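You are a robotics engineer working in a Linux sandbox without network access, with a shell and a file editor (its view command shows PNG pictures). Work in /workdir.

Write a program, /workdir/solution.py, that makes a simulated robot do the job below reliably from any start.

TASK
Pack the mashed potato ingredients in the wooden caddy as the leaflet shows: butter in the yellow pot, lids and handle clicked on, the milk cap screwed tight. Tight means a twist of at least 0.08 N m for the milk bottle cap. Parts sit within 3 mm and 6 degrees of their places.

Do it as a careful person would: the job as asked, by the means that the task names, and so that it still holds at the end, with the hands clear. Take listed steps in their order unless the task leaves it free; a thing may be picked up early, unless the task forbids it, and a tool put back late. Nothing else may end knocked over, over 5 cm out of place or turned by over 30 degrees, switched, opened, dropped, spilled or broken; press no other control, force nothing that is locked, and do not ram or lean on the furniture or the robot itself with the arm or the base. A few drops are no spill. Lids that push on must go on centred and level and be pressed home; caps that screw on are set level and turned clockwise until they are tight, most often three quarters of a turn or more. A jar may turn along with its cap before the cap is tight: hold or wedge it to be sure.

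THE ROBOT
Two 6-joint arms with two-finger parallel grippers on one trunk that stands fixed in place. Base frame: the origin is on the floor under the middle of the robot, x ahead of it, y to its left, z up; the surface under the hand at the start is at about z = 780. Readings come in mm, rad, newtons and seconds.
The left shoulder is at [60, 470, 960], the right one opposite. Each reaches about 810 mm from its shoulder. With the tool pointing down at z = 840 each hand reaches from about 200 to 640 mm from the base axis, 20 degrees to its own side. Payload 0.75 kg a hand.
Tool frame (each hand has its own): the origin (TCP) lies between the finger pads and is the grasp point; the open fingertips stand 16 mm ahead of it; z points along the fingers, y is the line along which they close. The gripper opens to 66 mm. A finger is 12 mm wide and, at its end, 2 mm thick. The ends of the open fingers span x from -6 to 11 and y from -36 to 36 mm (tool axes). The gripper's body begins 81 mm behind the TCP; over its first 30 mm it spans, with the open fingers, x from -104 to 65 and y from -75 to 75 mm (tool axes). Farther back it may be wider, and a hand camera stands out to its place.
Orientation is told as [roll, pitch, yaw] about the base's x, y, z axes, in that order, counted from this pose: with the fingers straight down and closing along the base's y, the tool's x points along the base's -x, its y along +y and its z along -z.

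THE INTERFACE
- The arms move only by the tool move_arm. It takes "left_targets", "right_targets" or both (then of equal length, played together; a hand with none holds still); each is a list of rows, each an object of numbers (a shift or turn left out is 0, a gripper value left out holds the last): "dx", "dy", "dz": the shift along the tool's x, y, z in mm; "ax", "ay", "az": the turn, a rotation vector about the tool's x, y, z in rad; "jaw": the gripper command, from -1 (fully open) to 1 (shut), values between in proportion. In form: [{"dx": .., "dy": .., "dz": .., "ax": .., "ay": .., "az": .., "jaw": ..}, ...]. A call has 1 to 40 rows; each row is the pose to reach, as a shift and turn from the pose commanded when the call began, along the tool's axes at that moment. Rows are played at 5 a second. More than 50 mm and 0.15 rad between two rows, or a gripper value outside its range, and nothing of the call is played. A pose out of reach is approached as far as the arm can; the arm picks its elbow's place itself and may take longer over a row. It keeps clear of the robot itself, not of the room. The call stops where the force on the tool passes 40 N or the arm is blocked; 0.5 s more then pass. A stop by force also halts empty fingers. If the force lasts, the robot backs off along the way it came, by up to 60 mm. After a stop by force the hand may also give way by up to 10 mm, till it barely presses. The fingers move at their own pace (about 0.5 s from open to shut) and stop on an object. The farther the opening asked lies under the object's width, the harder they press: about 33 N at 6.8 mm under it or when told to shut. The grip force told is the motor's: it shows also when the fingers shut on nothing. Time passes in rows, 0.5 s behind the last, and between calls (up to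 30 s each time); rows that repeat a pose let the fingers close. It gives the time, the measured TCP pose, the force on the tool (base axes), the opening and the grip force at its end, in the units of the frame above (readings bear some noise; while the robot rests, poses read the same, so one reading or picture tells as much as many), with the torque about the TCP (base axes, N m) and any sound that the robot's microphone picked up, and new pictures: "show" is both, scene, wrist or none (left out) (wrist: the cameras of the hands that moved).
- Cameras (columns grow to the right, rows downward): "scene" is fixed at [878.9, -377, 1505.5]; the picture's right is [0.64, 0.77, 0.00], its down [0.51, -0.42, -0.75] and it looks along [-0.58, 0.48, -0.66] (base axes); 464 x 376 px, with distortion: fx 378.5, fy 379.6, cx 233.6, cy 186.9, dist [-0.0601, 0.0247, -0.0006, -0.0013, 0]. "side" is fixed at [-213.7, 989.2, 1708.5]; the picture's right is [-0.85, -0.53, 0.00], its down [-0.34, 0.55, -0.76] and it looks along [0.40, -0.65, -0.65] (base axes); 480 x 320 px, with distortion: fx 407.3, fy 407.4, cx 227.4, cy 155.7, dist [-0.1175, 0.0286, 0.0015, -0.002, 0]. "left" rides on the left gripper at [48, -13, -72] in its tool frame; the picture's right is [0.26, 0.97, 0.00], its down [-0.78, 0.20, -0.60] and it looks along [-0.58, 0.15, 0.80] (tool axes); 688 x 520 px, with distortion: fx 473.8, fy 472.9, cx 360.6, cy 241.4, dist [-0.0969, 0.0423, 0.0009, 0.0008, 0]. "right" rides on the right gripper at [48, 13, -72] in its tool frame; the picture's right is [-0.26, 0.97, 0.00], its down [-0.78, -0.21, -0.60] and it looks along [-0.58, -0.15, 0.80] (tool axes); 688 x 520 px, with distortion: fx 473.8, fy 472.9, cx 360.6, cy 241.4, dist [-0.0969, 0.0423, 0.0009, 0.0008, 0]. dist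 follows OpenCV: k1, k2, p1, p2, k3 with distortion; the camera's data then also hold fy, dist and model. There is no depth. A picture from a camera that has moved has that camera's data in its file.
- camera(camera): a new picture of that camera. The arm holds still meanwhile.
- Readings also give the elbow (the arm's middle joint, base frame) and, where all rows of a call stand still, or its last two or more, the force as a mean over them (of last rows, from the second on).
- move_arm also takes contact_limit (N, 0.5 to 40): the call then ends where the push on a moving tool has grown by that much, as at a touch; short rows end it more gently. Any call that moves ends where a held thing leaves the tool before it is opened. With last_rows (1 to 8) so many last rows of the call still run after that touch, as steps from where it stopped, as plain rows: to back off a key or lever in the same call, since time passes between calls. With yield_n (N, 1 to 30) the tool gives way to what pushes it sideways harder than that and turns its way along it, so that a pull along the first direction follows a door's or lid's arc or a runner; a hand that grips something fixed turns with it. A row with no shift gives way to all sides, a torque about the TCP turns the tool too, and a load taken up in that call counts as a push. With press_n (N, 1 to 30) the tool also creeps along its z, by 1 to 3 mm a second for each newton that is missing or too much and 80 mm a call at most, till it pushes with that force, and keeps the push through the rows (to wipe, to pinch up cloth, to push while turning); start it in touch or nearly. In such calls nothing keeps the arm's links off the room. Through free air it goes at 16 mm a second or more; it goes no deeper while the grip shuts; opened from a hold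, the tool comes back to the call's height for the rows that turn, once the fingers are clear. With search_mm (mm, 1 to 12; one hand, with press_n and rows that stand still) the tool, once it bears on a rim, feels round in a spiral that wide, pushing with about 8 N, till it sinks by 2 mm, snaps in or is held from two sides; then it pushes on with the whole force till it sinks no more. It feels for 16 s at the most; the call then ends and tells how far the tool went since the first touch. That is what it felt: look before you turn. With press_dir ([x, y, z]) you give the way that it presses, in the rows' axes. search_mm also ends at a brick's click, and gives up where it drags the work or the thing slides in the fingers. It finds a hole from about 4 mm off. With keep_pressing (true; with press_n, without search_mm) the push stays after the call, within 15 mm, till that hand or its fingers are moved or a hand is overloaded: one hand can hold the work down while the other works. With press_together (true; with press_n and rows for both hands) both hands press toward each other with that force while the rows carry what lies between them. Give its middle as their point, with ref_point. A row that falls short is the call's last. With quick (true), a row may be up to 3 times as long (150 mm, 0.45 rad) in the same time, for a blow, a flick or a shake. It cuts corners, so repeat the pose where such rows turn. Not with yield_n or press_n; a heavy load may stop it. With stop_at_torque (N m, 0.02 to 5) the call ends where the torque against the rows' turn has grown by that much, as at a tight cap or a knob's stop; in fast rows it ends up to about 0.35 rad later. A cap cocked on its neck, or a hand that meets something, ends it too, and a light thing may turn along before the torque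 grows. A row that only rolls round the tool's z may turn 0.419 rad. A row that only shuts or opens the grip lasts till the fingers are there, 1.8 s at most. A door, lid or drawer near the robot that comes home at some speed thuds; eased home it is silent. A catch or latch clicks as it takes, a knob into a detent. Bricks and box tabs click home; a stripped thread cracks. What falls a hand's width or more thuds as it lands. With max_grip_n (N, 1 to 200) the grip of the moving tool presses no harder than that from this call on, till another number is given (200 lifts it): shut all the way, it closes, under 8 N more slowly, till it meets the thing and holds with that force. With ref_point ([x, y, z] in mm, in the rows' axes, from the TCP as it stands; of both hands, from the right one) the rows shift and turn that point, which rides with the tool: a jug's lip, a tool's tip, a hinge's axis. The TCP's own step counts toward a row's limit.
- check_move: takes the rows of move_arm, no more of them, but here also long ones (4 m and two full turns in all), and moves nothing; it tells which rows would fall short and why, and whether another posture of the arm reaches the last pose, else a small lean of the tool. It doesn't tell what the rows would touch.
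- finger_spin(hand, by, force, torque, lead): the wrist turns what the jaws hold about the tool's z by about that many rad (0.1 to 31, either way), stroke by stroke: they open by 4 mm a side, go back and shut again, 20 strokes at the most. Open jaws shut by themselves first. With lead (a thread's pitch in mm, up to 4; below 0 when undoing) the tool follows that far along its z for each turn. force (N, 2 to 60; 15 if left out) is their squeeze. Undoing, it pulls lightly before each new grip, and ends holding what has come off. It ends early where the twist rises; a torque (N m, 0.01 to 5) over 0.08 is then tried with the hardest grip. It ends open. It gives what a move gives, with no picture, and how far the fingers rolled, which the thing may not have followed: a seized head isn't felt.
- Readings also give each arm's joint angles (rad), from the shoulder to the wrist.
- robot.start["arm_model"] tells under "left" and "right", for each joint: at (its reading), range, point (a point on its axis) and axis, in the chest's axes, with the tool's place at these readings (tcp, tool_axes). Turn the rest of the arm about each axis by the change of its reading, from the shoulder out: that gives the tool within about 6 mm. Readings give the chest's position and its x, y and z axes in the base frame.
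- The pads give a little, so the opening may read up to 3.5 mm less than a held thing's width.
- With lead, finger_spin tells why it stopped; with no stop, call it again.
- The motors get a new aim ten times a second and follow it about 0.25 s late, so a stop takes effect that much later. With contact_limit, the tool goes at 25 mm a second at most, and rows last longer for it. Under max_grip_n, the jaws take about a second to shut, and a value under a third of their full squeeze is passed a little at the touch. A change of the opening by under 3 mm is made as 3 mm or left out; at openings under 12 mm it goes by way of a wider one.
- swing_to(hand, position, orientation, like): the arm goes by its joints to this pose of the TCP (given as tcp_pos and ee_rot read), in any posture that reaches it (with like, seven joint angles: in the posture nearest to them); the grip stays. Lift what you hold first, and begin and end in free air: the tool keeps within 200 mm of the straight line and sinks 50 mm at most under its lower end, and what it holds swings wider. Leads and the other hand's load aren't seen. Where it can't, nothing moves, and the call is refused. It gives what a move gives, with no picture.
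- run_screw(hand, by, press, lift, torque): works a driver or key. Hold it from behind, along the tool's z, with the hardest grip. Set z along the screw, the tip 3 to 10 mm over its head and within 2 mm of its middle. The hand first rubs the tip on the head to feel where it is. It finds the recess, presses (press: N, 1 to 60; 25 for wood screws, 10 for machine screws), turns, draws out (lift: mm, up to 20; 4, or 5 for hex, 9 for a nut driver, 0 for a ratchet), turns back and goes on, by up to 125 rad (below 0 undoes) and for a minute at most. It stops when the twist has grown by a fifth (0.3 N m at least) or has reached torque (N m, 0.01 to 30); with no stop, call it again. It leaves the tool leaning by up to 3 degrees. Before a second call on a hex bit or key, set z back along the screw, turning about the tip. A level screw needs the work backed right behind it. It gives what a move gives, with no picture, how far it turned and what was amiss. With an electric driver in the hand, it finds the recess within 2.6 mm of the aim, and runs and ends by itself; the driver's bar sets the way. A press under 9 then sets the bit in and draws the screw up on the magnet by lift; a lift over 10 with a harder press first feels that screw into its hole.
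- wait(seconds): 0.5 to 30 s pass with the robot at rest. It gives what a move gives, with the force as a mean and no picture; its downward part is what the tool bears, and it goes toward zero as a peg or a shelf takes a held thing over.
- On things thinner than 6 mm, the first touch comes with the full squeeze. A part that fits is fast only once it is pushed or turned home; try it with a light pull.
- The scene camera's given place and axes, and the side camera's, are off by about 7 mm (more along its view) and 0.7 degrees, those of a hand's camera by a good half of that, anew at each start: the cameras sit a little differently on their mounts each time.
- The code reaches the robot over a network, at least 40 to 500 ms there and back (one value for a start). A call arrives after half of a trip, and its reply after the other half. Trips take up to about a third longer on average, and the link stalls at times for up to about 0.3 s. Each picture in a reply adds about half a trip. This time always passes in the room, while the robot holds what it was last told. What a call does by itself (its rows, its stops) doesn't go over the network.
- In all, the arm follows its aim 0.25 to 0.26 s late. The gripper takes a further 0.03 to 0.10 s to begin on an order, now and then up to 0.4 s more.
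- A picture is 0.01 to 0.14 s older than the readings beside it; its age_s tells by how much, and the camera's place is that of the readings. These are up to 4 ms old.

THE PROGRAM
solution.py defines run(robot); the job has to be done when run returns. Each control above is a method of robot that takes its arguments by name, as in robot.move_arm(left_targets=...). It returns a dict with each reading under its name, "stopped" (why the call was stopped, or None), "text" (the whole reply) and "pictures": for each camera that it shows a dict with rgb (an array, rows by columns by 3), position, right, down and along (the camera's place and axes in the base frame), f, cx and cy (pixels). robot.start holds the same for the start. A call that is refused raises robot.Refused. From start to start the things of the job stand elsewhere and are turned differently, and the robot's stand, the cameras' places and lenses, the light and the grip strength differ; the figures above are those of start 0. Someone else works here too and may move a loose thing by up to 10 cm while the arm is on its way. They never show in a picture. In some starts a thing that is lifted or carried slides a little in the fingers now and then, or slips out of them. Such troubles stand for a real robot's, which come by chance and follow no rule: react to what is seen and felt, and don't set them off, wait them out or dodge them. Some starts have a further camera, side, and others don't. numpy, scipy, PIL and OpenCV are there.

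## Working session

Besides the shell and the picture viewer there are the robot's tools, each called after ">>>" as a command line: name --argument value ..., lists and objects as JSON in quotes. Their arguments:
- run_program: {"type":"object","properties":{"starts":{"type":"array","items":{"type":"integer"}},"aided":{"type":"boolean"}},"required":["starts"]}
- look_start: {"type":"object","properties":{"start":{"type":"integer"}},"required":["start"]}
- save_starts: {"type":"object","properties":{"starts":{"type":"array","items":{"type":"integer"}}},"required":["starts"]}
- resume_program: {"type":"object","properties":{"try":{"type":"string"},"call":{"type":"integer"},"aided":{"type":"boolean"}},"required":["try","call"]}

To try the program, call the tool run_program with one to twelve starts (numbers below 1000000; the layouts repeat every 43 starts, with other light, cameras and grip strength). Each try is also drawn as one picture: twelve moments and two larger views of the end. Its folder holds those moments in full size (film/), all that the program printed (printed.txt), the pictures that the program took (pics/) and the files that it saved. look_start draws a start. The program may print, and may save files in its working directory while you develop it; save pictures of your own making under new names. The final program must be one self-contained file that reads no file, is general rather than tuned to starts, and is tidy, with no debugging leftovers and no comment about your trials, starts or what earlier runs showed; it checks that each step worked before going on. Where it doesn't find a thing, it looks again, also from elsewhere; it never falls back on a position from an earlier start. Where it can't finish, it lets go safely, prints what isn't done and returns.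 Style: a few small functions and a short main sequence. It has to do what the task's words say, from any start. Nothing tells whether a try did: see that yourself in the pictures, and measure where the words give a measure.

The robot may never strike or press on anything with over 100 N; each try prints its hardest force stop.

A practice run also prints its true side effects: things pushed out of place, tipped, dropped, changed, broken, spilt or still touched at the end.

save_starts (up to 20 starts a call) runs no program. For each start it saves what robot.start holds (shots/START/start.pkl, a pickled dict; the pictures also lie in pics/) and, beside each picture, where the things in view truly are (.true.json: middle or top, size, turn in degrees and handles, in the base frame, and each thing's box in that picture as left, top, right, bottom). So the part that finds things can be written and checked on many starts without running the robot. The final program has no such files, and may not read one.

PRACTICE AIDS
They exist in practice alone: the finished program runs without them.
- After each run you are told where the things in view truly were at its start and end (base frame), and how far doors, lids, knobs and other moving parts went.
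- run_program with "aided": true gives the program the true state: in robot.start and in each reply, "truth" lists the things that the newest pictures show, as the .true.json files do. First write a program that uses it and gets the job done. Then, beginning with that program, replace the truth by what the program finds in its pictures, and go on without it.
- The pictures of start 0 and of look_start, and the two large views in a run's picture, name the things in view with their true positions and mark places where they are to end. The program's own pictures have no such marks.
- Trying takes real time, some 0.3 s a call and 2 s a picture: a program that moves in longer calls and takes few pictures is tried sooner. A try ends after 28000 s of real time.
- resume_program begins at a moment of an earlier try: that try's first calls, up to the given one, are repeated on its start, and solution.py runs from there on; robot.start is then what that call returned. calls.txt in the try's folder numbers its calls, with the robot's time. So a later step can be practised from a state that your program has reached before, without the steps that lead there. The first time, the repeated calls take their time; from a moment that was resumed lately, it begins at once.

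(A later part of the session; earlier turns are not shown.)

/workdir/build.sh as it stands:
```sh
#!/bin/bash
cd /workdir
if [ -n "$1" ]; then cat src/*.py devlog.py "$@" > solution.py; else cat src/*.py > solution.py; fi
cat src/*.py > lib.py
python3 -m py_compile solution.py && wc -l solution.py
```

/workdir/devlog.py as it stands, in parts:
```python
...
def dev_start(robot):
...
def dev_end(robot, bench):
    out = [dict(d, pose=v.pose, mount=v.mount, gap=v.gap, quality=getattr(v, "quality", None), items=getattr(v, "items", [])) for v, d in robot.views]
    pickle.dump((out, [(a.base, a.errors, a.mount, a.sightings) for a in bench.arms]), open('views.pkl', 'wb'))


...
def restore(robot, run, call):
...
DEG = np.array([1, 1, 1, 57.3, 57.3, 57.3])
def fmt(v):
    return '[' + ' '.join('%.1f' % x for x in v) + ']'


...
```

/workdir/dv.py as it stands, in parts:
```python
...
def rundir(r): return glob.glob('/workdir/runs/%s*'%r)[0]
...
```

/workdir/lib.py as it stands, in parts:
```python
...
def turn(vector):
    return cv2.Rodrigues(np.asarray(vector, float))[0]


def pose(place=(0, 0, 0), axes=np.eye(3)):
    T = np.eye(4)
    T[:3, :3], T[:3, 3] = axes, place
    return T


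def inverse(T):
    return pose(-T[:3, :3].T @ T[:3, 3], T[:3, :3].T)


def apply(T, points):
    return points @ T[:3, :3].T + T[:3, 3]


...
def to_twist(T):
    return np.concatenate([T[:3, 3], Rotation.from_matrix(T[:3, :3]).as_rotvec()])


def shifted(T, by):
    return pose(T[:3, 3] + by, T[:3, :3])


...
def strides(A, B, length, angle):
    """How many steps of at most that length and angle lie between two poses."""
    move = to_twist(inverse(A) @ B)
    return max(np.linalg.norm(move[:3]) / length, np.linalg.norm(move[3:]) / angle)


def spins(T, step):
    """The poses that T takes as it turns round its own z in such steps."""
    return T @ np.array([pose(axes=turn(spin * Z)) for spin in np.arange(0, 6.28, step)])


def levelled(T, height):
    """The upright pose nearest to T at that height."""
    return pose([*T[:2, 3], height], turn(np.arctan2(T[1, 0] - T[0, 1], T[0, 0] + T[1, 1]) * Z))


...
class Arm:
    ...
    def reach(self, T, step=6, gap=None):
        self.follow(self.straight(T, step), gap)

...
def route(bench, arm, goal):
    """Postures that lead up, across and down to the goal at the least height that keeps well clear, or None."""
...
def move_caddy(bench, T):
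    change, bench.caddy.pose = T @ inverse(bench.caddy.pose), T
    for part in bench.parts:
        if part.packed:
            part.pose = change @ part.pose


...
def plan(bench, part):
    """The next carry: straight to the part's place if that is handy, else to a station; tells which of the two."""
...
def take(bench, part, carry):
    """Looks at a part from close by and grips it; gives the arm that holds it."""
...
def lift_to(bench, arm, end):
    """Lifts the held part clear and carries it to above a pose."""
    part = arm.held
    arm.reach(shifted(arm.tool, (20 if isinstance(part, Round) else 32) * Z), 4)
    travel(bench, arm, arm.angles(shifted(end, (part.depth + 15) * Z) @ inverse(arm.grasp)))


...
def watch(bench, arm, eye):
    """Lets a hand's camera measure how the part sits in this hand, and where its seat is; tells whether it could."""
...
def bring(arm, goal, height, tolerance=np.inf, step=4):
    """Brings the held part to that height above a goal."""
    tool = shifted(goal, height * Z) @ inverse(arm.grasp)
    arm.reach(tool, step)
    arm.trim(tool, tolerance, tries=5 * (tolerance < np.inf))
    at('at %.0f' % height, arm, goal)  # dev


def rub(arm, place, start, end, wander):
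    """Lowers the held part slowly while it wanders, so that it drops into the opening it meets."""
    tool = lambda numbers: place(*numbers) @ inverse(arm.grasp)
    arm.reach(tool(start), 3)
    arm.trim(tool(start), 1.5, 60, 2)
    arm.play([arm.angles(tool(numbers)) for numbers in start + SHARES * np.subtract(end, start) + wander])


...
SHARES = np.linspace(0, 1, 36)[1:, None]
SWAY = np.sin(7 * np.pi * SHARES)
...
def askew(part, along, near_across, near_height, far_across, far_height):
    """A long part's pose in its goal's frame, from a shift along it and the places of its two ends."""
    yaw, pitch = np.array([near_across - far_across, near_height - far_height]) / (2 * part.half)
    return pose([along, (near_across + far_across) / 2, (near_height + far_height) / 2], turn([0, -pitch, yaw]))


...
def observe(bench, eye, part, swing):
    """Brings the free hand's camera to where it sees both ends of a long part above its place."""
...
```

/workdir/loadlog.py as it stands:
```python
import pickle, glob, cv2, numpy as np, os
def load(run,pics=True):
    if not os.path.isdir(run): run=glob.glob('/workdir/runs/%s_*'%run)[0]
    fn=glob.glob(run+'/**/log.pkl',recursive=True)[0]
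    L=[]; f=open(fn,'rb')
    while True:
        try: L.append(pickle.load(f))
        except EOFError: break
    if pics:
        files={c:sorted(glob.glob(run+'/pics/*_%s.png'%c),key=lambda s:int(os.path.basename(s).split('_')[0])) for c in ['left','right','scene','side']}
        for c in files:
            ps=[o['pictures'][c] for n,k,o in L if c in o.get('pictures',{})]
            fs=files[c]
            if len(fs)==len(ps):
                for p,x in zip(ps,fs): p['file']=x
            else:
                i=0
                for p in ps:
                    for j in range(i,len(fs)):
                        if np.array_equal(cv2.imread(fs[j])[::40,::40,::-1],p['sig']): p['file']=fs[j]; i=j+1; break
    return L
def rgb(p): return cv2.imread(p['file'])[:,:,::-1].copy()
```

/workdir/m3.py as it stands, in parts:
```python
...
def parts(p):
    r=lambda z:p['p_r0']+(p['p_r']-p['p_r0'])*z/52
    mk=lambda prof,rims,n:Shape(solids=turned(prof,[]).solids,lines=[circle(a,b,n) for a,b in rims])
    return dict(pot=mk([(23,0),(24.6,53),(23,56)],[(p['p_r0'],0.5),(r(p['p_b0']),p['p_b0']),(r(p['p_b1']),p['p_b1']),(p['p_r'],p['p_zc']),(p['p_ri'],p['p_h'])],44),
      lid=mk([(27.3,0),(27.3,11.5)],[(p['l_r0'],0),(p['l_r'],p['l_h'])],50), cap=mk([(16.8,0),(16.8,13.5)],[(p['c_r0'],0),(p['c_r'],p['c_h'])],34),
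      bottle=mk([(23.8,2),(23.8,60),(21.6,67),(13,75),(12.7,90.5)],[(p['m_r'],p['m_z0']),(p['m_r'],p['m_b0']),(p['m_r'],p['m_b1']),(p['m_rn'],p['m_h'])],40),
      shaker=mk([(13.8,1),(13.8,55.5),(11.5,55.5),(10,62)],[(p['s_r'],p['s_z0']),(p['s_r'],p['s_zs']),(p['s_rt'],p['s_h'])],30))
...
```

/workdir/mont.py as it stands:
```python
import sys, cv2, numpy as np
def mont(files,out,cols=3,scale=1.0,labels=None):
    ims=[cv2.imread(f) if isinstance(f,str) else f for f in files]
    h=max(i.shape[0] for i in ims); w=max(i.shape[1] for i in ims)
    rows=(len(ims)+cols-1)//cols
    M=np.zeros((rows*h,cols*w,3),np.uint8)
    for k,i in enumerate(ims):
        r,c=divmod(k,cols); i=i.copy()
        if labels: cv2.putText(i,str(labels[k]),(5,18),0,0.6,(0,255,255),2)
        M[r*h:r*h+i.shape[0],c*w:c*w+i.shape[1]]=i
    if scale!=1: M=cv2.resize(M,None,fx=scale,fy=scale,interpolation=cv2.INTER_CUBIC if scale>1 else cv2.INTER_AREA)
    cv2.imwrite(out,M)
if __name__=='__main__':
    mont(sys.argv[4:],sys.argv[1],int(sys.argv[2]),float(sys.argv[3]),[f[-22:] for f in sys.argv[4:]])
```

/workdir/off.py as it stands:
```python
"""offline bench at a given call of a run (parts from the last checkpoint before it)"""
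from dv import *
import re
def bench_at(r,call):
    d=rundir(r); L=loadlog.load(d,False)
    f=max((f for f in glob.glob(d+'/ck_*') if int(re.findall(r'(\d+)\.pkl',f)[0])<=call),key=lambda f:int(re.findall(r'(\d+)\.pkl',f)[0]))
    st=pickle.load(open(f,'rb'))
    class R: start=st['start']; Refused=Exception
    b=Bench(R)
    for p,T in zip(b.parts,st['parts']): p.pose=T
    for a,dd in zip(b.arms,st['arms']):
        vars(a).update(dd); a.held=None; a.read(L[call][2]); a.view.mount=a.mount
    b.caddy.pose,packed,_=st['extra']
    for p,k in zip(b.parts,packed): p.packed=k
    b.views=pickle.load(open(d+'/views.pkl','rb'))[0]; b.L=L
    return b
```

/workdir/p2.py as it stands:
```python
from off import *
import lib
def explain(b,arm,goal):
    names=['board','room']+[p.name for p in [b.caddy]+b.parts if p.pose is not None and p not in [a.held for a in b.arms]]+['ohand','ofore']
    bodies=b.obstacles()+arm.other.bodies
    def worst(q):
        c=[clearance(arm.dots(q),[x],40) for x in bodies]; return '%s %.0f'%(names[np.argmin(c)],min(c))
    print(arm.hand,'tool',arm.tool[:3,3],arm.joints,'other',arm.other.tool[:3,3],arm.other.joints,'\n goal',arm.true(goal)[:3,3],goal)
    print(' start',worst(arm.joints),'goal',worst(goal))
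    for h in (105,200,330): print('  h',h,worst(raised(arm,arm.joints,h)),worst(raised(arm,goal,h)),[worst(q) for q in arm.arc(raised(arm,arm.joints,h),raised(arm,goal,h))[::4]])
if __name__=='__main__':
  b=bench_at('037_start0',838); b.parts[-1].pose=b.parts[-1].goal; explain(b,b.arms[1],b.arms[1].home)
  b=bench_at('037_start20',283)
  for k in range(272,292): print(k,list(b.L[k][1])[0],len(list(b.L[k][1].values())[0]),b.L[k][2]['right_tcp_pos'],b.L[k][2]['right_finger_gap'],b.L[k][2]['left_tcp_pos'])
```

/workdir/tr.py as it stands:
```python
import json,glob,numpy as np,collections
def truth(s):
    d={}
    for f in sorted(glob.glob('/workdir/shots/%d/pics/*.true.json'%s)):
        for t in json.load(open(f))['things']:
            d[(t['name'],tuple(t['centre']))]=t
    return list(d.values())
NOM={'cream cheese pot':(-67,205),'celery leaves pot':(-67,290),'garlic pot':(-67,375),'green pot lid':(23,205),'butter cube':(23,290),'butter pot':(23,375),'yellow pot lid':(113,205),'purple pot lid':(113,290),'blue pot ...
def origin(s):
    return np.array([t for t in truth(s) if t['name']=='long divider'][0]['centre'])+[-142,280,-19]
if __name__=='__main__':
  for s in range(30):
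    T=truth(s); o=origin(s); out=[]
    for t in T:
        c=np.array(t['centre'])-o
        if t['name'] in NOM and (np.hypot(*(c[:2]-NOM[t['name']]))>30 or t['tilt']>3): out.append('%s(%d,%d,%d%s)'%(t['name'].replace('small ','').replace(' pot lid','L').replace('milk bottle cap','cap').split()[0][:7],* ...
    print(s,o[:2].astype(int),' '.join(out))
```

```bash
cd /workdir; cat > p3.py <<'EOF'
from p2 import *
b=bench_at('037_start20',280); a=b.arms[1]; p=b.parts[1]; a.held=p
move_caddy(b,[T for o in b.views if o['call']==175 for n,T in o['items'] if n=='caddy'][0])
a.grasp=inverse(a.tool)@shifted(p.goal,53*Z)
def tv(b,arm,q):
    explain(b,arm,q); print(route(b,arm,q) is not None)
lib.travel=tv
for x in (0,):
  observe(b,b.arms[0],p,0)
EOF
python3 p3.py; sed -n '/^left short divider/,/does not go in/p' runs/037_start20/printed.txt | head -80
```

```text
left tool [-104.29  419.06  314.33] [ 0.01 -0.31  1.69 -0.    1.77 -0.  ] other [ -6.97  26.42 106.71] [ 1.18  1.04  0.66 -0.37  1.14  1.  ] 
 goal [-160.69  114.94  134.48] [-1.35  0.06  2.09  0.61  0.73 -1.09]
 start board 40 goal ohand 20
  h 105 board 40 ohand 20 ['board 40', 'board 40', 'board 40', 'board 40', 'ohand 28']
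  h 200 board 40 ofore 26 ['board 40', 'board 40', 'board 40', 'board 40', 'ofore 22']
  h 330 board 40 board 40 ['board 40', 'board 40', 'board 40', 'board 40', 'board 40']
True
left short divider right True cost 1.28 tilt 30 t273 call 87
    spot left short divider q0.81 n137 [0.8 3.5 1.5 -0.0 -0.1 0.2]
    grip [-0.7 1.1 -0.3 -0.2 0.0 -0.2] F [-1.2 -0.4 0.3] gap 3.8 
    held left short divider q0.52 n154 [-0.3 -0.7 -2.7 -0.7 -0.3 0.1]
    held left short divider q0.63 n148 [0.4 -4.3 -4.2 -0.1 0.5 -1.7]
    held left short divider q0.61 n144 [-6.1 -3.6 -3.9 2.3 1.4 -4.0]
    track caddy q0.65 n487 [-1.0 0.2 -1.2 0.1 -0.3 0.1]
   ends [-2.4  1.9 52.7] [-2.3  6.1 51.1]
    held left short divider q0.62 n146 [-3.8 0.2 -0.3 0.5 -0.2 1.1]
    held left short divider q0.63 n146 [-4.0 0.5 -0.2 0.5 -0.3 1.1]
    held left short divider q0.47 n135 [-6.8 -1.4 -1.0 2.9 -0.2 0.0]
    track caddy q0.68 n413 [-0.4 -0.2 -0.2 -0.0 0.1 -0.1]
   ends [ 3.2  0.4 35.6] [ 3.3 -3.5 37.6]
    held left short divider q0.64 n129 [-0.3 0.0 0.1 -0.2 0.1 -0.1]
    held left short divider q0.64 n130 [-0.6 0.3 0.3 -0.2 0.2 -0.2]
    held left short divider q0.57 n135 [3.3 -0.9 -0.3 0.3 0.6 -1.2]
    track caddy q0.68 n433 [-1.1 -1.0 0.1 -0.0 -0.1 0.2]
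   ends [-1.5  0.6 23.8] [-1.5  0.9 23. ]
    held left short divider q0.58 n139 [-0.8 0.1 -0.4 -0.2 1.1 0.2]
    held left short divider q0.59 n139 [-1.7 0.8 -0.0 -0.5 1.3 -0.1]
    held left short divider q0.53 n140 [2.9 -1.1 -0.7 -0.3 1.5 -0.9]
    track caddy q0.70 n415 [-0.6 -0.2 -0.0 0.1 0.0 0.7]
   ends [-2. -2. 25.] [-1.7 -0.6 34.8]
    held left short divider q0.53 n126 [-0.5 0.0 -0.1 -0.1 0.1 0.0]
    held left short divider q0.55 n127 [-0.6 -0.0 -0.1 -0.8 -0.0 -0.0]
    held left short divider q0.55 n132 [2.8 -0.8 -0.4 0.5 0.6 -1.0]
    track caddy q0.71 n383 [-2.4 0.5 -0.2 0.0 -0.0 0.7]
   ends [-4.   0.9 15.8] [-3.5  2.1 27.6]
    held left short divider q0.60 n129 [0.9 -0.1 0.1 -0.1 -0.3 -0.2]
    held left short divider q0.59 n129 [0.0 0.9 0.7 0.5 -0.1 -0.4]
    held left short divider q0.60 n129 [-0.2 1.1 0.8 0.5 -0.1 -0.5]
    track caddy q0.71 n415 [-3.7 4.7 0.1 -0.1 0.2 0.0]
   ends [-1.   1.7 21.1] [-1.   2.2 22.1]
    held left short divider q0.59 n114 [1.0 0.1 -0.0 -0.0 -1.5 0.2]
    held left short divider q0.59 n114 [1.1 -0.1 -0.1 -0.0 -1.6 0.3]
    held left short divider q0.57 n119 [-1.0 -0.0 -0.1 0.3 -2.3 1.8]
    track caddy q0.72 n382 [-4.7 3.5 -0.2 0.1 0.0 0.7]
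   ends [-1.4  2.4 12.4] [-1.3  3.4 14.8]
    at 46 [0.3 -0.0 47.4 0.0 0.4 0.0] F [-1.3 -2.2 -1.9] gap 3.8 
    held left short divider q0.66 n148 [0.7 -0.0 0.8 -0.3 -0.7 -0.0]
    held left short divider q0.65 n148 [0.5 0.0 0.9 -0.6 -0.7 -0.1]
    held left short divider q0.65 n148 [0.4 0.2 0.9 -0.7 -0.6 -0.1]
    track caddy q0.67 n437 [-0.3 0.0 -0.0 -0.1 -0.0 0.1]
   ends [-1.1  0.  47.9] [-1.1  0.2 49.1]
    held left short divider q0.65 n146 [-0.3 -0.0 -0.1 0.1 0.3 -0.2]
    held left short divider q0.65 n146 [-0.7 0.4 0.1 0.2 0.4 -0.3]
    held left short divider q0.57 n146 [3.9 -1.6 -1.0 1.3 0.7 -0.9]
    track caddy q0.60 n389 [0.2 1.7 0.5 -0.0 -0.2 0.1]
   ends [-1.   0.2 34.8] [-1.   1.6 33.6]
    held left short divider q0.61 n139 [-3.6 -0.4 -1.9 -0.3 6.9 0.1]
    held left short divider q0.63 n139 [-5.2 1.4 -0.8 0.5 7.4 -0.4]
    held left short divider q0.48 n127 [-6.5 -2.3 -2.8 -0.4 5.4 3.3]
    track caddy q0.71 n401 [0.2 0.4 -0.4 0.1 0.1 -0.0]
   ends [ 3.1 -0.9 28.7] [ 3.3  0.8 22.9]
    held left short divider q0.60 n128 [-2.0 -0.5 -1.5 -0.6 3.9 0.2]
    held left short divider q0.60 n128 [-2.0 -0.6 -1.5 -1.1 3.9 0.1]
    held left short divider q0.52 n129 [-4.6 0.9 -0.6 1.8 2.6 1.4]
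    track caddy q0.68 n365 [-1.3 -1.4 -0.0 -0.0 0.1 1.4]
   ends [-0.7 -0.4 20.7] [-0.6  1.5 22.7]
    held left short divider q0.60 n134 [0.2 -0.3 0.3 -0.0 -0.6 -0.3]
    held left short divider q0.60 n134 [0.2 -0.2 0.3 -0.0 -0.6 -0.4]
    held left short divider q0.60 n135 [-0.1 0.1 0.4 0.1 -0.5 -0.5]
    track caddy q0.70 n370 [-2.6 3.5 0.0 0.0 0.0 0.7]
   ends [-1.  -0.2 23.5] [-1.   2.5 24.6]
    held left short divider q0.61 n139 [-2.6 -0.1 -1.6 -0.6 5.1 0.3]
    held left short divider q0.60 n139 [-2.7 -0.2 -1.6 -0.9 5.1 0.3]
    held left short divider q0.52 n123 [-8.3 -2.5 -2.9 5.5 4.9 1.0]
    track caddy q0.70 n355 [-0.6 -1.7 -0.2 0.1 0.0 0.7]
   ends [-0.7 -2.9 25.8] [-0.7 -1.1 25.7]
    held left short divider q0.58 n140 [-2.5 -0.1 -1.0 -0.4 4.5 0.3]
    held left short divider q0.58 n140 [-2.6 -0.0 -0.9 -0.5 4.5 0.2]
    held left short divider q0.45 n126 [-10.6 -3.0 -2.4 2.1 5.2 -1.1]
    track caddy q0.66 n364 [-0.4 -2.5 -0.1 -0.0 0.0 0.6]
   ends [-0.3 -2.3 25.8] [-0.3 -0.7 27. ]
    at 46 [-0.6 -1.2 37.8 -0.8 0.6 -0.0] F [-0.3 -2.4 -1.2] gap 3.8 
    held left short divider q0.64 n150 [0.3 -0.0 0.1 0.2 -0.2 -0.4]
    held left short divider q0.66 n149 [0.5 -0.1 0.0 0.7 -0.2 -0.4]
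    held left short divider q0.66 n149 [0.4 0.1 0.1 1.0 -0.2 -0.5]
    track caddy q0.67 n363 [-0.2 -0.0 -0.0 0.0 0.0 0.1]
   ends [ 0.2  0.1 39. ] [ 0.2  1.6 38.9]
```

```bash
cd /workdir; for s in 0 9 3; do echo "== $s"; grep -v '^    \(at\|track\|held\|press\|spot\|grip\|seek\|TRUE\|off\|stroke\)' runs/037_start$s/printed.txt | awk '/^   ends/{gsub(/[\[\]]/," "); printf " (%.0f|%.0f,%.0f|%.0f,%.0f)",$2,$3,$4,$6,$7; next} {printf "\n%s",$0}' | cut -c1-700; done
```

```text
== 0

long divider right True cost 0.51 tilt 15 t149 call 48 (1|3,39|3,33) (-0|1,20|1,30) (0|1,21|0,20) (-0|0,-1|-0,-0)
left short divider left True cost 2.25 tilt 35 t232 call 76 (-1|-0,53|-1,52) (0|1,34|2,34) (-1|-1,15|-1,27) (-1|0,18|3,25) (-0|0,18|1,25) (-0|-0,14|-2,17) (-1|-0,-1|-1,-1)
right short divider right True cost 0.34 tilt 10 t357 call 118 (-1|0,54|2,55) (1|1,31|0,30) (-1|-2,26|-3,27) (-2|1,14|1,25) (-2|2,22|1,23) (-2|1,18|1,18) (-2|1,14|1,18) (-1|2,29|-0,27) (2|2,27|-0,24) (2|0,28|1,31) (-0|2,27|-0,23) (4|3,29|1,10) (3|-1,29|0,10) (3|-2,28|-0,14) (2|1,32|1,30) (-1|4,26|-0,32) (2|6,26|-2,33) (3|5,26|-1,32) (3|5,26|-1,32) (2|5,26|-0,33)
Trying again: the right short divider does not go in
right short divider right True cost 0.64 tilt 20 t593 call 227
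Trying again: the left hand finds no free way
right short divider right True cost 0.64 tilt 20 t652 call 246 (-1|-2,55|-0,55) (-0|1,30|2,29) (-3|0,15|0,26) (1|1,18|1,18) (1|-1,0|1,-0)
yellow pot left True cost 0.02 tilt 5 t750 call 281
green pot left True cost 0.00 tilt 0 t799 call 302
blue pot left True cost 0.02 tilt 5 t838 call 321
Trying again: the left hand was stopped: stopped in row 8 (left hand): the held thing left the tool; the commanded pose is now the measured one
blue pot left True cost 0.02 tilt 5 t872 call 339
purple pot left True cost 0.00 tilt 0 t910 call 357
butter left True cost 0.01 tilt 0 t952 call 377
yellow lid left True cost 0.21 tilt 0 t990 call 395
Trying again: the yellow lid is not where it was, or out of reach
yellow lid left True cost 0.47 tilt 20 t1012 call 405
Trying again: the yellow lid or its place is not to be seen
yellow lid left True cost 0.26 tilt 10 t1084 call 431
green lid left True cost 0.18 tilt 0 t1129 call 455
blue lid left True cost 0.17 tilt 0 t1179 call 483
purple lid left True cost 0.17 tilt 0 t1225 call 507
milk bottle right True cost 0.06 tilt 10 t1264 call 528
milk cap right True cost 0.29 tilt 10 t1314 call 550
salt right True cost 0.02 tilt 5 t1554 call 646
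pepper right True cost 0.00 tilt 0 t1632 call 680
salt top right True cost 0.12 tilt 0 t1688 call 705
pepper top right True cost 0.10 tilt 0 t1749 call 738
handle left True cost 0.10 tilt 10 t1855 call 791 (-3|-2,42|-4,41) (-0|-0,13|-1,31) (-1|-2,13|1,25) (-1|-2,12|3,24) (-1|-1,10|0,25) (0|-1,6|-2,13) (1|-1,4|-1,2)
Trying again: the right hand finds no free way
Trying again: the right hand finds no free way
Trying again: the right hand finds no free way
Trying again: the right hand finds no free way
Trying again: the right hand finds no free way
Trying again: the right hand finds no free way
Trying again: the right hand finds no free way
Trying again: the right hand finds no free way
Trying again: the right hand finds no free way
Trying again: the right hand finds no free way
Trying again: the right hand finds no free way
Trying again: the right hand finds no free way
Given up: the yellow lid does not come to sit in its place. Not packed: nothing
== 9

long divider right True cost 6.49 tilt 40 t181 call 46 (1|8,45|7,40) (-3|-0,14|-0,27) (-0|0,23|2,25) (1|3,25|2,36) (-4|1,13|-1,28) (-5|1,22|1,29) (0|1,20|0,25) (2|2,34|2,33) (-3|1,20|-1,27) (-0|1,22|-0,22) (0|0,12|-0,24) (-1|1,26|1,28) (-3|2,20|1,32) (-4|-0,18|-1,27) (-0|-0,29|-0,28) (-3|2,21|-0,31) (-0|1,26|1,27) (-2|-0,18|-0,28) (1|-0,23|-0,24) (-1|-0,17|-3,28)
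Trying again: the long divider does not go in
long divider right True cost 1.26 tilt 30 t491 call 142 (0|2,40|0,38) (-1|-0,18|1,28) (-4|3,23|5,28) (-0|3,25|1,28) (-0|-0,17|0,27) (-0|-0,23|0,26) (-1|0,17|-0,28) (-2|1,40|1,43) (0|-0,12|0,20) (-1|1,-1|-1,1)
left short divider right False cost 1.19 tilt 30 t658 call 199
left short divider left True cost 0.35 tilt 10 t735 call 222 (-3|1,52|-5,51) (0|-1,27|-0,26) (-0|-0,16|0,27) (1|-0,19|-1,19) (-0|1,0|-0,-1)
right short divider right True cost 1.65 tilt 35 t840 call 255 (-3|-1,57|1,60) (0|-0,34|-0,33) (-2|-0,16|2,30) (0|-1,23|-1,24) (-4|-2,23|1,34) (-4|-1,22|1,34) (-4|-1,18|2,30) (-1|-0,42|-0,42) (0|1,31|0,30) (-2|1,21|2,32) (-0|2,12|2,12) (-3|2,-1|1,-1)
yellow pot left True cost 0.47 tilt 20 t1059 call 327
Trying again: the left hand finds no free way
yellow pot left True cost 0.45 tilt 25 t1117 call 348
green pot left True cost 0.07 tilt 10 t1160 call 367
blue pot left True cost 0.08 tilt 10 t1204 call 387
purple pot left True cost 0.00 tilt 0 t1245 call 406
Trying again: the purple pot is not where it was, or out of reach
purple pot left True cost 0.00 tilt 0 t1267 call 416
butter left True cost 0.53 tilt 20 t1306 call 431
yellow lid left True cost 0.45 tilt 25 t1356 call 453
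green lid left True cost 0.23 tilt 10 t1410 call 480
blue lid left True cost 0.34 tilt 15 t1467 call 509
purple lid left True cost 0.24 tilt 10 t1534 call 541
milk bottle right True cost 0.77 tilt 30 t1588 call 568
milk cap right True cost 1.12 tilt 35 t1654 call 595
Trying again: the milk cap or its place is not to be seen
milk cap right True cost 1.10 tilt 35 t1712 call 619
Trying again: the milk cap or its place is not to be seen
milk cap right True cost 1.10 tilt 35 t1762 call 642
Trying again: the cap does not get tight
milk cap left True cost inf False t2154 call 804
Trying again: the milk cap is not where it was, or out of reach
milk cap left True cost inf False t2218 call 828
Trying again: the milk cap is not where it was, or out of reach
milk cap left True cost inf False t2280 call 852
Trying again: the milk cap is not where it was, or out of reach
milk cap left True cost inf False t2342 call 876
Trying again: the milk cap is not where it was, or out of reach
Trying again: the milk cap is not to be seen
Trying again: the milk cap is not to be seen
Trying again: the milk cap is not to be seen
milk cap left True cost inf False t2810 call 1050
Trying again: the milk cap is not where it was, or out of reach
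Trying again: the milk cap is not to be seen
Given up: the milk cap does not come to sit in its place. Not packed: milk cap, salt, pepper, salt top, pepper top, handle
== 3

long divider right True cost 2.43 tilt 25 t159 call 46 (2|1,43|1,40) (-1|0,15|1,27) (1|0,21|-0,21) (-1|1,-1|0,0)
left short divider right True cost 1.02 tilt 25 t233 call 72 (0|2,51|4,52) (-0|-0,30|-0,28) (-2|-0,21|0,32) (-1|0,23|2,22) (-2|-0,19|0,30) (-1|0,22|2,20) (-0|0,3|2,4) (0|-1,38|-1,36) (-0|0,38|0,38) (-1|0,31|1,30) (-2|0,22|2,35) (-2|-0,19|2,30) (-1|-0,21|2,22) (-2|-1,24|2,26) (2|2,39|0,38) (1|1,32|0,32) (-3|-1,20|1,33) (0|-1,19|2,18) (-1|-1,2|1,4) (0|-0,1|2,1)
right short divider right True cost 0.36 tilt 10 t519 call 166 (1|2,48|4,46) (2|0,32|1,31) (-2|0,17|-0,27) (-1|0,20|1,19) (-1|1,-1|1,0)
yellow pot left True cost 1.55 tilt 40 t625 call 203
green pot left True cost 0.79 tilt 30 t678 call 226
blue pot left True cost 0.54 tilt 25 t721 call 247
purple pot left True cost 0.15 tilt 15 t798 call 290
butter left True cost 2.48 tilt 40 t834 call 307
yellow lid left True cost 1.86 tilt 40 t882 call 329
green lid left True cost 0.71 tilt 30 t940 call 359
blue lid left True cost 0.52 tilt 25 t991 call 387
purple lid left True cost 0.37 tilt 20 t1051 call 420
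milk bottle right True cost 0.18 tilt 15 t1095 call 444
milk cap right True cost 0.29 tilt 15 t1157 call 472
salt right True cost 1.73 tilt 50 t1310 call 539
pepper right True cost 0.03 tilt 0 t1369 call 561
salt top right True cost 0.19 tilt 5 t1423 call 582
pepper top right True cost 0.14 tilt 5 t1483 call 610
handle right True cost 2.80 tilt 53 t1589 call 662 (-9|2,48|-6,51) (6|-1,25|8,30) (-4|10,5|4,24) (-12|8,4|-2,22) (-6|12,9|4,20) (2|18,12|19,9) (-6|8,-4|-2,3)
Trying again: the handle does not snap home
handle right True cost 0.55 tilt 28 t1751 call 725
Trying again: the handle is not where it was, or out of reach
handle right True cost 0.55 tilt 28 t1762 call 729
Trying again: the handle is not where it was, or out of reach
handle right True cost 0.55 tilt 28 t1766 call 732
Trying again: the handle is not where it was, or out of reach
handle right True cost 0.55 tilt 28 t1770 call 735
Trying again: the handle is not where it was, or out of reach
handle right True cost 0.55 tilt 28 t1774 call 738
Trying again: the handle is not where it was, or out of reach
handle right True cost 0.55 tilt 28 t1778 call 741
Trying again: the handle is not where it was, or out of reach
handle right True cost 0.55 tilt 28 t1782 call 744
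Trying again: the handle is not where it was, or out of reach
handle right True cost 0.55 tilt 28 t1785 call 747
Trying again: the handle is not where it was, or out of reach
handle right True cost 0.55 tilt 28 t1789 call 750
Trying again: the handle is not where it was, or out of reach
handle right True cost 0.55 tilt 28 t1793 call 753
Trying again: the handle is not where it was, or out of reach
handle right True cost 0.55 tilt 28 t1797 call 756
Trying again: the handle is not where it was, or out of reach
Given up: the handle does not come to sit in its place. Not packed: handle
```

```bash
cd /workdir; cat > p4.py <<'EOF'
from dv import *
import sys
L=loadlog.load(rundir(sys.argv[1]),False); name=sys.argv[2]
for k in range(int(sys.argv[3]),int(sys.argv[4])):
    o=L[k][2]
    if o.get('pictures'):
        T=[t for t in o['truth'] if 'divider' in t['name']]
        print(k,[(t['name'][:5],t['centre'],t['foot_top_z'],t['yaw'],t['tilt']) for t in T if abs(t['centre'][1]-L[100][2]['truth'][0]['centre'][1]*0)<200])
EOF
python3 p4.py 037_start3 x 72 166; python3 -c "
from dv import *
L=loadlog.load(rundir('037_start3'),False); print(L[100][2]['truth'][0])"
```

```text
77 [('long ', [521.0, -50.0, 817.0], [798.0, 836.0], -91.0, 0)]
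86 [('long ', [521.0, -50.0, 817.0], [798.0, 836.0], -91.0, 0), ('short', [520.0, -15.0, 869.0], [850.0, 888.0], 179.0, 0)]
89 [('long ', [521.0, -50.0, 817.0], [798.0, 836.0], -90.0, 0), ('short', [521.0, -12.0, 847.0], [828.0, 866.0], 180.0, 1)]
94 [('long ', [520.0, -51.0, 817.0], [798.0, 836.0], -90.0, 0), ('short', [520.0, -13.0, 844.0], [820.0, 868.0], 180.0, 4)]
99 [('long ', [518.0, -50.0, 817.0], [798.0, 836.0], -90.0, 0), ('short', [518.0, -13.0, 840.0], [821.0, 860.0], 180.0, 1)]
104 [('long ', [519.0, -50.0, 817.0], [798.0, 836.0], -90.0, 0), ('short', [518.0, -12.0, 842.0], [818.0, 867.0], -179.0, 5)]
109 [('long ', [516.0, -47.0, 817.0], [798.0, 836.0], -89.0, 0), ('short', [516.0, -10.0, 839.0], [820.0, 858.0], -178.0, 1)]
114 [('long ', [517.0, -46.0, 817.0], [798.0, 836.0], -88.0, 0), ('short', [516.0, -9.0, 821.0], [801.0, 841.0], -178.0, 1)]
116 [('long ', [517.0, -46.0, 817.0], [798.0, 836.0], -88.0, 1), ('short', [514.0, -7.0, 855.0], [835.0, 874.0], -177.0, 0)]
119 [('long ', [517.0, -47.0, 817.0], [798.0, 836.0], -88.0, 0), ('short', [514.0, -8.0, 856.0], [836.0, 876.0], -177.0, 1)]
123 [('long ', [516.0, -48.0, 817.0], [798.0, 836.0], -88.0, 0), ('short', [516.0, -10.0, 849.0], [829.0, 868.0], -178.0, 1)]
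127 [('long ', [516.0, -48.0, 817.0], [798.0, 836.0], -87.0, 0), ('short', [513.0, -12.0, 846.0], [821.0, 872.0], -178.0, 6)]
132 [('long ', [517.0, -48.0, 817.0], [798.0, 836.0], -86.0, 0), ('short', [513.0, -11.0, 842.0], [817.0, 867.0], -176.0, 5)]
136 [('long ', [514.0, -48.0, 817.0], [798.0, 836.0], -85.0, 1), ('short', [511.0, -10.0, 839.0], [819.0, 860.0], -176.0, 2)]
141 [('long ', [512.0, -45.0, 817.0], [798.0, 836.0], -85.0, 0), ('short', [510.0, -8.0, 843.0], [821.0, 864.0], -175.0, 2)]
143 [('long ', [512.0, -46.0, 817.0], [798.0, 836.0], -85.0, 0), ('short', [506.0, -9.0, 857.0], [837.0, 876.0], -174.0, 0)]
147 [('long ', [512.0, -45.0, 817.0], [798.0, 836.0], -85.0, 0), ('short', [507.0, -9.0, 850.0], [830.0, 870.0], -174.0, 1)]
150 [('long ', [511.0, -45.0, 817.0], [798.0, 836.0], -84.0, 0), ('short', [508.0, -8.0, 844.0], [818.0, 870.0], -174.0, 6)]
153 [('long ', [510.0, -44.0, 817.0], [798.0, 836.0], -83.0, 0), ('short', [504.0, -8.0, 836.0], [816.0, 856.0], -173.0, 2)]
156 [('long ', [511.0, -43.0, 817.0], [798.0, 836.0], -82.0, 0), ('short', [506.0, -6.0, 820.0], [800.0, 841.0], -172.0, 2)]
161 [('long ', [511.0, -42.0, 817.0], [798.0, 836.0], -81.0, 0), ('short', [505.0, -5.0, 818.0], [798.0, 838.0], -171.0, 1)]
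163 [('long ', [518.0, -44.0, 817.0], [798.0, 836.0], -86.0, 0), ('short', [517.0, -7.0, 817.0], [798.0, 836.0], -177.0, 1)]
{'name': 'long divider', 'centre': [519.0, -50.0, 817.0], 'size': [216.0, 5.0, 38.0], 'yaw': -90.0, 'tilt': 1, 'foot_top_z': [798.0, 836.0]}
```

```bash
cd /workdir
cat > t_d.py <<'EOF'


CK = '037_start3', 72, 1
GROW = (0.35 + 0.65 * SHARES) * SWAY


def v1(part, near, far, roll=0.08):
    middle = (near + far) / 2
    if not part.slots[0] and middle > 35:
        return (0, 0, 41, 0, 41), (0, 0, 28, 0, 29), SWAY * (1.2, 2.5, 0, 2.5, 0), 0
    if near > 21:
        return (-1, 0, 25, 0, 30), (1, 0, 12, 0, 26), GROW * (0, 7, 0, 0, 0), roll
    if far > 21:
        return (1.5, 0, min(near, 16), 0, min(far, 26)), (1.5, 0, 12, 0, 9), GROW * (0, 0, 0, 9, 0), roll * 0.7
    return (0, 0, near, 0, far), (0, 0, -6, 0, -6), SWAY * (0, 2, 0, 2, 0), 0


def v2(part, near, far, roll=0.06):
    middle = (near + far) / 2
    if not part.slots[0] and middle > 35:
        return (0, 0, 41, 0, 41), (0, 0, 26, 0, 27), SWAY * (1.2, 2.5, 0, 2.5, 0), 0
    if near > 21 or far > 21:
        C = (0.35 + 0.65 * SHARES) * np.cos(7 * np.pi * SHARES)
        return (0, 0, min(near, 26), 0, min(far, 28)), (0, 0, 7, 0, 7), GROW * (0, 6, 0, 6, 0) + C * (2, 2, 0, -2, 0), roll
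    return (0, 0, near, 0, far), (0, 0, -6, 0, -6), SWAY * (0, 2, 0, 2, 0), 0


VARIANTS = {'v1': v1, 'v1flat': partial(v1, roll=0), 'v2': v2}


def trial(bench, arm, part, move):
    out = []
    for attempt in range(9):
        if not watch(bench, arm, arm.other):
            observe(bench, arm.other, part, 0.6 * np.cos(2 * attempt)); out.append('?')
            continue
        goal = min(spins(part.goal, np.pi), key=lambda T: T[:3, 0] @ (T - arm.base)[:3, 3])
        now = inverse(goal) @ arm.tool @ arm.grasp
        flip = pose(axes=turn(np.pi * (now[0, 0] < 0) * Z))
        ends = apply(now @ flip, np.outer([part.half, -part.half], X))
        out.append('(%.0f|%.0f,%.0f|%.0f,%.0f)' % (ends[0, 0] - part.half, *ends[0, 1:], *ends[1, 1:]))
        if ends[:, 2].max() < 5:
            break
        start, end, wander, roll = move(part, *ends[:, 2])
        rub(arm, lambda *numbers: goal @ askew(part, *numbers) @ pose(axes=turn(roll * X)) @ flip, start, end, wander)
    return out, goal @ flip


def run(robot):
    robot = dev_start(robot); bench = restore(robot, *CK[:2]); part = bench.parts[CK[2]]
    try:
        carry, direct = plan(bench, part)
        arm = take(bench, part, carry); lift_to(bench, arm, carry.end); observe(bench, arm.other, part, 0)
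        g0 = None
        for k in range(12):
            name = list(VARIANTS)[k % len(VARIANTS)]
            c0 = bench.caddy.pose
            out, goal = trial(bench, arm, part, VARIANTS[name])
            g0 = arm.grasp if g0 is None else g0
            print('RES', name, len(out) - 1, ' '.join(out), 'drift', fmt((to_twist(inverse(c0) @ bench.caddy.pose) * DEG)[[0, 1, 5]]), 'pivot', fmt((to_twist(inverse(g0) @ arm.grasp) * DEG)[[0, 2, 4]]))
            drift = levelled(bench.caddy.pose, 0)
            if strides(np.eye(4), drift, 8, 0.06) > 1:
                arm.reach(inverse(drift) @ arm.tool, 2); move_caddy(bench, np.eye(4)); watch(bench, arm, arm.other)
                goal = inverse(drift) @ goal; goal = bench.caddy.pose @ goal
            bring(arm, goal, 50)
    finally:
        dev_end(robot, bench)
EOF
./build.sh t_d.py
```

```text
1931 solution.py
```

>>> resume_program --try "037_start3" --call 72 --aided true

```text
start 3: the program crashed; ended at 715 s after 164 calls; force stops 0; side effects: caddy cross1 is still touched; picture: runs/038_start3/film.png
truly, at the start (base frame, mm): long divider middle [660.0, -330.0, 811.0], turned -90.0 degrees; short divider middle [615.0, -330.0, 811.0], turned -90.0 degrees; short divider middle [570.0, -330.0, 811.0], turned -90.0 degrees; garlic pot middle [453.0, 325.0, 820.0], turned -90.0 degrees; celery leaves pot middle [453.0, 240.0, 820.0], turned -90.0 degrees; cream cheese pot middle [453.0, 155.0, 820.0], turned -90.0 degrees; butter pot middle [543.0, 325.0, 820.0], turned -90.0 degrees; butter cube middle [543.0, 240.0, 804.0], turned -78.0 degrees; small milk bottle middle [463.0, -245.0, 837.0], turned -90.0 degrees; salt shaker middle [573.0, -522.0, 794.0], turned 178.0 degrees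; pepper shaker middle [518.0, -527.0, 811.0], turned 108.0 degrees; purple pot lid middle [633.0, 240.0, 798.0], turned -90.0 degrees; green pot lid middle [543.0, 155.0, 798.0], turned -90.0 degrees; blue pot lid middle [633.0, 325.0, 798.0], turned -90.0 degrees; yellow pot lid middle [633.0, 155.0, 798.0], turned -90.0 degrees; milk bottle cap middle [448.0, -315.0, 799.0], turned -90.0 degrees
truly, at the end (base frame, mm): long divider middle [438.0, -119.0, 817.0], turned -90.0 degrees; short divider middle [614.0, -331.0, 811.0], turned -90.0 degrees; short divider middle [437.0, -81.0, 836.0], turned 179.0 degrees; garlic pot middle [452.0, 324.0, 820.0], turned -90.0 degrees; celery leaves pot middle [452.0, 239.0, 820.0], turned -90.0 degrees; cream cheese pot middle [452.0, 154.0, 820.0], turned -90.0 degrees; butter pot middle [542.0, 324.0, 820.0], turned -90.0 degrees; butter cube middle [542.0, 239.0, 804.0], turned -78.0 degrees; small milk bottle middle [451.0, -274.0, 837.0], turned -74.0 degrees; salt shaker middle [573.0, -522.0, 794.0], turned 178.0 degrees; pepper shaker middle [518.0, -527.0, 811.0], turned 108.0 degrees; purple pot lid middle [632.0, 239.0, 798.0], turned -90.0 degrees; green pot lid middle [542.0, 154.0, 798.0], turned -90.0 degrees; blue pot lid middle [632.0, 324.0, 798.0], turned -90.0 degrees; yellow pot lid middle [632.0, 154.0, 798.0], turned -90.0 degrees; milk bottle cap middle [447.0, -316.0, 799.0], turned -90.0 degrees
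 q0.64 n80 [-0.9 1.1 1.6 -0.4 -0.7 0.2]
    track caddy q0.15 n380 [-0.1 0.9 -0.9 -0.1 0.1 1.1]
    track caddy q0.19 n366 [-0.4 -13.4 -0.1 0.0 -0.2 2.3]
    at 50 [-80.2 -71.0 13.0 -3.2 1.9 -0.0] F [1.2 1.4 4.8] gap 3.6 
    held left short divider q0.72 n60 [2.9 0.0 5.6 -0.4 -7.0 -0.1]
    track caddy q0.18 n430 [-2.2 1.0 -2.0 0.1 -0.1 0.1]
    track caddy q0.18 n430 [-2.2 1.0 -2.0 0.1 -0.1 0.1]
    held left short divider q0.64 n8 [0.2 -0.1 1.1 -0.0 -1.2 -0.1]
    held left short divider q0.66 n8 [0.1 0.0 0.9 0.0 -2.2 -0.1]
    held left short divider q0.78 n8 [-2.2 0.0 0.4 0.0 -2.7 -0.2]
    held left short divider q0.86 n63 [-1.0 -0.0 0.9 -0.3 -1.1 0.3]
    track caddy q0.13 n327 [2.1 -4.8 1.2 0.0 -0.0 -0.4]
    track caddy q0.19 n366 [-16.0 11.0 1.4 -0.1 -0.1 -0.1]
    held left short divider q0.87 n65 [0.0 0.2 0.3 -0.1 -0.3 0.0]
    track caddy q0.14 n347 [-0.9 4.1 1.0 -0.1 0.1 -0.8]
    track caddy q0.19 n368 [-15.1 11.7 1.6 -0.1 -0.1 -0.1]
    held left short divider q0.74 n6 [0.2 -0.0 0.2 0.0 -0.2 -0.0]
    held left short divider q0.85 n6 [1.0 0.1 0.3 0.0 -0.6 -0.0]
    held left short divider q0.87 n6 [1.1 0.2 0.2 0.1 -1.0 -0.0]
    held left short divider q0.90 n51 [0.5 0.2 0.8 -0.2 -0.2 0.1]
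    track caddy q0.13 n332 [2.5 1.5 1.5 -0.0 -0.0 -0.1]
    track caddy q0.21 n374 [-15.5 16.6 1.0 -0.0 -0.1 -0.2]
    held left short divider q0.76 n69 [-0.0 -0.4 -0.8 0.1 0.7 -0.5]
    track caddy q0.14 n382 [4.2 0.8 1.5 0.0 -0.1 -0.3]
    track caddy q0.18 n395 [-10.2 11.9 -0.7 0.0 -0.1 0.3]
    held left short divider q0.89 n11 [-0.2 0.2 -0.3 0.1 -0.7 -0.1]
    held left short divider q0.88 n11 [-0.3 0.2 -0.3 0.1 -0.8 -0.1]
    held left short divider q0.87 n11 [-0.4 0.4 -0.2 -0.2 -1.1 0.2]
    held left short divider q0.92 n62 [-1.0 -0.4 -0.2 -0.1 0.3 -0.6]
    track caddy q0.14 n366 [-0.8 2.8 -0.2 -0.1 0.2 -0.5]
    track caddy q0.20 n379 [-13.5 16.0 0.0 -0.0 -0.1 -0.4]
Traceback (most recent call last):
  File "solution.py", line 1922, in run
    out, goal = trial(bench, arm, part, VARIANTS[name])
                ~~~~~^^^^^^^^^^^^^^^^^^^^^^^^^^^^^^^^^^
  File "solution.py", line 1910, in trial
    return out, goal @ flip
                ^^^^
UnboundLocalError: cannot access local variable 'goal' where it is not associated with a value
```

```bash
cd /workdir; grep -n 'RES\|at 50' runs/038_start3/printed.txt | cut -c1-330; grep -n -B12 -A12 'track caddy q0.[123]' runs/038_start3/printed.txt | head -40 | cut -c1-150
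```

```text
25:RES v1 5 (-1|-1,53|3,53) (-2|-1,36|-1,36) (-1|-1,22|-1,24) (-3|0,11|2,28) (-1|-0,13|2,11) (-0|-1,1|1,3) drift [-1.7 1.9 2.1] pivot [0.0 0.0 0.0]
26:    at 50 [-1.1 -0.3 47.5 -0.3 0.3 -0.0] F [-1.2 -1.8 -0.2] gap 3.6 
51:RES v1flat 5 (-1|-0,47|0,47) (-3|-2,36|-3,38) (-1|-1,21|2,20) (-3|-1,12|1,27) (-1|-0,11|1,10) (0|0,0|2,1) drift [-6.7 -3.0 3.7] pivot [-0.3 0.4 -1.1]
56:    at 50 [-1.9 -2.6 35.9 -0.8 1.0 0.0] F [5.5 8.5 -0.9] gap 3.6 
91:RES v2 7 (-0|1,36|0,35) (-3|0,35|-1,39) (-1|0,30|-0,30) (-1|-1,14|3,22) (-1|-0,11|2,25) (-1|-0,12|2,24) (-1|1,11|2,25) (-1|1,1|5,-2) drift [-14.7 -8.6 1.3] pivot [6.3 17.2 -14.3]
97:    at 50 [-16.9 -9.9 -0.4 -5.0 1.5 -0.0] F [4.3 8.0 17.9] gap 4.0 right hand out of reach, approached as far as the arm can: row 1 (row 1: joint 2 at its end (1 is at the shoulder); short by 7.0 mm and 0.017 rad)
118:RES v1 3 ? ? ? (4|-1,2|5,-2) drift [-12.4 -7.5 3.7] pivot [4.5 17.4 -13.9]
124:    at 50 [-2.6 -16.3 2.6 -3.8 2.9 -0.0] F [1.8 3.0 -1.4] gap 3.6 
137:RES v1flat 2 ? (-0|-1,6|-1,7) (-0|-2,1|-2,2) drift [-3.8 -19.8 -4.6] pivot [4.2 19.8 -16.3]
142:    at 50 [-4.7 -4.4 50.4 0.3 -0.3 -0.0] F [-3.0 -3.8 0.0] gap 3.6 
183:RES v2 8 (1|0,50|5,47) (-1|-2,12|-1,27) (-4|1,7|5,29) ? ? (-3|2,4|2,32) ? ? ? drift [-29.8 -25.8 3.6] pivot [5.6 44.8 -51.2]
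189:    at 50 [-80.2 -71.0 13.0 -3.2 1.9 -0.0] F [1.2 1.4 4.8] gap 3.6 
77-    held left short divider q0.64 n128 [1.9 0.6 3.0 0.4 -4.1 0.4]
78-    held left short divider q0.64 n128 [2.2 0.4 2.9 0.6 -4.2 0.7]
79-    held left short divider q0.61 n125 [5.1 -1.3 1.8 2.2 -4.1 0.7]
80-    track caddy q0.69 n420 [0.8 1.2 0.1 -0.0 -0.1 0.7]
81-    held left short divider q0.61 n135 [1.6 0.4 2.3 0.4 -2.9 -0.0]
82-    held left short divider q0.62 n133 [1.7 0.3 2.3 0.7 -2.9 0.0]
83-    held left short divider q0.62 n132 [1.8 0.2 2.2 0.8 -2.9 0.1]
84-    track caddy q0.44 n401 [-5.3 -1.0 -0.8 0.2 -0.2 0.1]
85-    track caddy q0.72 n393 [-5.8 -5.9 -0.0 0.0 -0.0 -0.2]
86-    held left short divider q0.45 n98 [2.8 0.4 5.1 0.2 -2.3 0.4]
87-    held left short divider q0.58 n103 [2.2 0.2 6.8 -1.1 -0.2 -0.2]
88-    held left short divider q0.56 n98 [3.2 -2.6 5.8 -2.0 0.8 -2.3]
89:    track caddy q0.21 n375 [-4.9 -2.2 -2.2 -0.0 0.1 0.1]
90-    track caddy q0.75 n321 [-16.2 -10.6 0.1 0.1 0.1 0.6]
91-RES v2 7 (-0|1,36|0,35) (-3|0,35|-1,39) (-1|0,30|-0,30) (-1|-1,14|3,22) (-1|-0,11|2,25) (-1|-0,12|2,24) (-1|1,11|2,25) (-1|1,1|5,-2) drift [-14.7 -
92-    held left short divider q0.61 n99 [-0.1 1.1 0.2 0.0 0.6 0.6]
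93-    held left short divider q0.63 n106 [-0.6 1.8 0.6 -0.2 0.6 0.7]
94-    held left short divider q0.62 n107 [-1.3 2.6 1.1 -0.5 0.6 0.6]
95:    track caddy q0.23 n381 [6.2 -1.3 3.2 0.1 -0.3 -0.0]
96-    track caddy q0.44 n331 [-11.1 -10.3 -1.9 -0.4 0.6 1.8]
97-    at 50 [-16.9 -9.9 -0.4 -5.0 1.5 -0.0] F [4.3 8.0 17.9] gap 4.0 right hand out of reach, approached as far as the arm can: row 1 (row 1: joint 2
98-    held left short divider q0.63 n104 [-0.1 0.4 0.2 -0.1 -0.1 0.3]
99-    held left short divider q0.63 n105 [-0.1 0.4 0.2 -0.1 -0.2 0.5]
100-    held left short divider q0.63 n105 [-0.4 0.7 0.4 -0.3 -0.2 0.5]
101:    track caddy q0.22 n386 [4.9 0.6 3.9 0.3 -0.2 0.7]
102-    track caddy q0.46 n327 [-12.3 -9.7 -1.4 -0.3 0.5 2.2]
103-    held left short divider q0.58 n109 [-0.4 0.1 0.2 0.3 0.0 -0.0]
104-    held left short divider q0.59 n110 [-0.2 0.3 -0.1 1.1 -0.3 0.4]
105-    held left short divider q0.59 n101 [-0.1 -3.2 0.3 -4.0 0.1 0.3]
106:    track caddy q0.21 n420 [-2.9 0.6 -0.6 0.0 0.1 1.3]
107:    track caddy q0.35 n383 [-12.7 -11.1 -2.1 -0.4 0.3 1.8]
108-    held left short divider q0.59 n109 [0.2 0.4 -0.1 -0.4 0.1 0.2]
109-    held left short divider q0.58 n112 [-0.0 0.4 0.2 -1.1 0.1 0.2]
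110-    held left short divider q0.47 n97 [-3.4 -4.0 -1.9 -1.3 0.6 -0.8]
111:    track caddy q0.19 n345 [-0.4 -0.6 -1.7 0.1 0.1 -0.8]
112-    track caddy q0.41 n309 [-11.8 -9.5 -1.6 -0.4 0.5 1.6]
113-    held left short divider q0.50 n98 [-1.3 -0.5 0.1 -0.0 -0.1 0.1]
114-    held left short divider q0.52 n97 [-1.7 -0.7 0.2 -0.5 -0.1 -0.1]
115-    held left short divider q0.53 n102 [-4.3 1.0 1.0 0.0 0.3 -0.8]
116:    track caddy q0.31 n343 [-4.8 -0.5 -3.3 -0.2 0.2 1.3]
```

```bash
cd /workdir; ls -l --time-style=full-iso runs/038_start3/ | cut -c30-; ls -l --time-style=full-iso runs/038_start3/pics/*.png | awk '{print substr($7,1,8), $9}' | sed 's/runs.*pics.//' | sort | awk 'NR%4==1' | tr '\n' ' '; uptime; ps aux --sort=-%cpu | head -5 | cut -c1-200
```

```text
820 1970-01-01 00:00:00.000000000 +0000 calls.txt
096 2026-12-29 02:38:33.524200893 +0000 film
153 1970-01-01 00:00:00.000000000 +0000 film.png
567 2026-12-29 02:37:29.900198209 +0000 log.pkl
096 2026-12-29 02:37:21.640702444 +0000 pics
906 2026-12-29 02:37:29.904198209 +0000 printed.txt
086 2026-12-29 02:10:24.119696374 +0000 solution.py
929 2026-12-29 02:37:29.904198209 +0000 views.pkl
00:00:00 103_right.png 00:00:00 130_left.png 00:00:00 146_left.png 00:00:00 164_left.png 00:00:00 179_left.png 00:00:00 197_left.png 00:00:00 209_left.png 00:00:00 218_left.png 00:00:00 228_left.png 00:00:00 244_left.png 00:00:00 256_left.png 00:00:00 265_left.png 00:00:00 274_left.png  02:40:03 up 56 min,  0 users,  load average: 0.12, 0.10, 0.03
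USER       PID %CPU %MEM    VSZ   RSS TTY      STAT START   TIME COMMAND
root         1  0.3  0.3  65044 12960 ?        S<Ll 01:43   0:11 /process_api --firecracker-init --addr 0.0.0.0:2024 --max-ws-buffer-size 32768 --block-local-connections --log-vsock-port 5002 --contro
root       436  0.2  0.0      0     0 ?        I    01:43   0:07 [kdamond.0]
root      1716  0.0  0.0      0     0 ?        I    02:10   0:00 [kworker/0:1-events]
```

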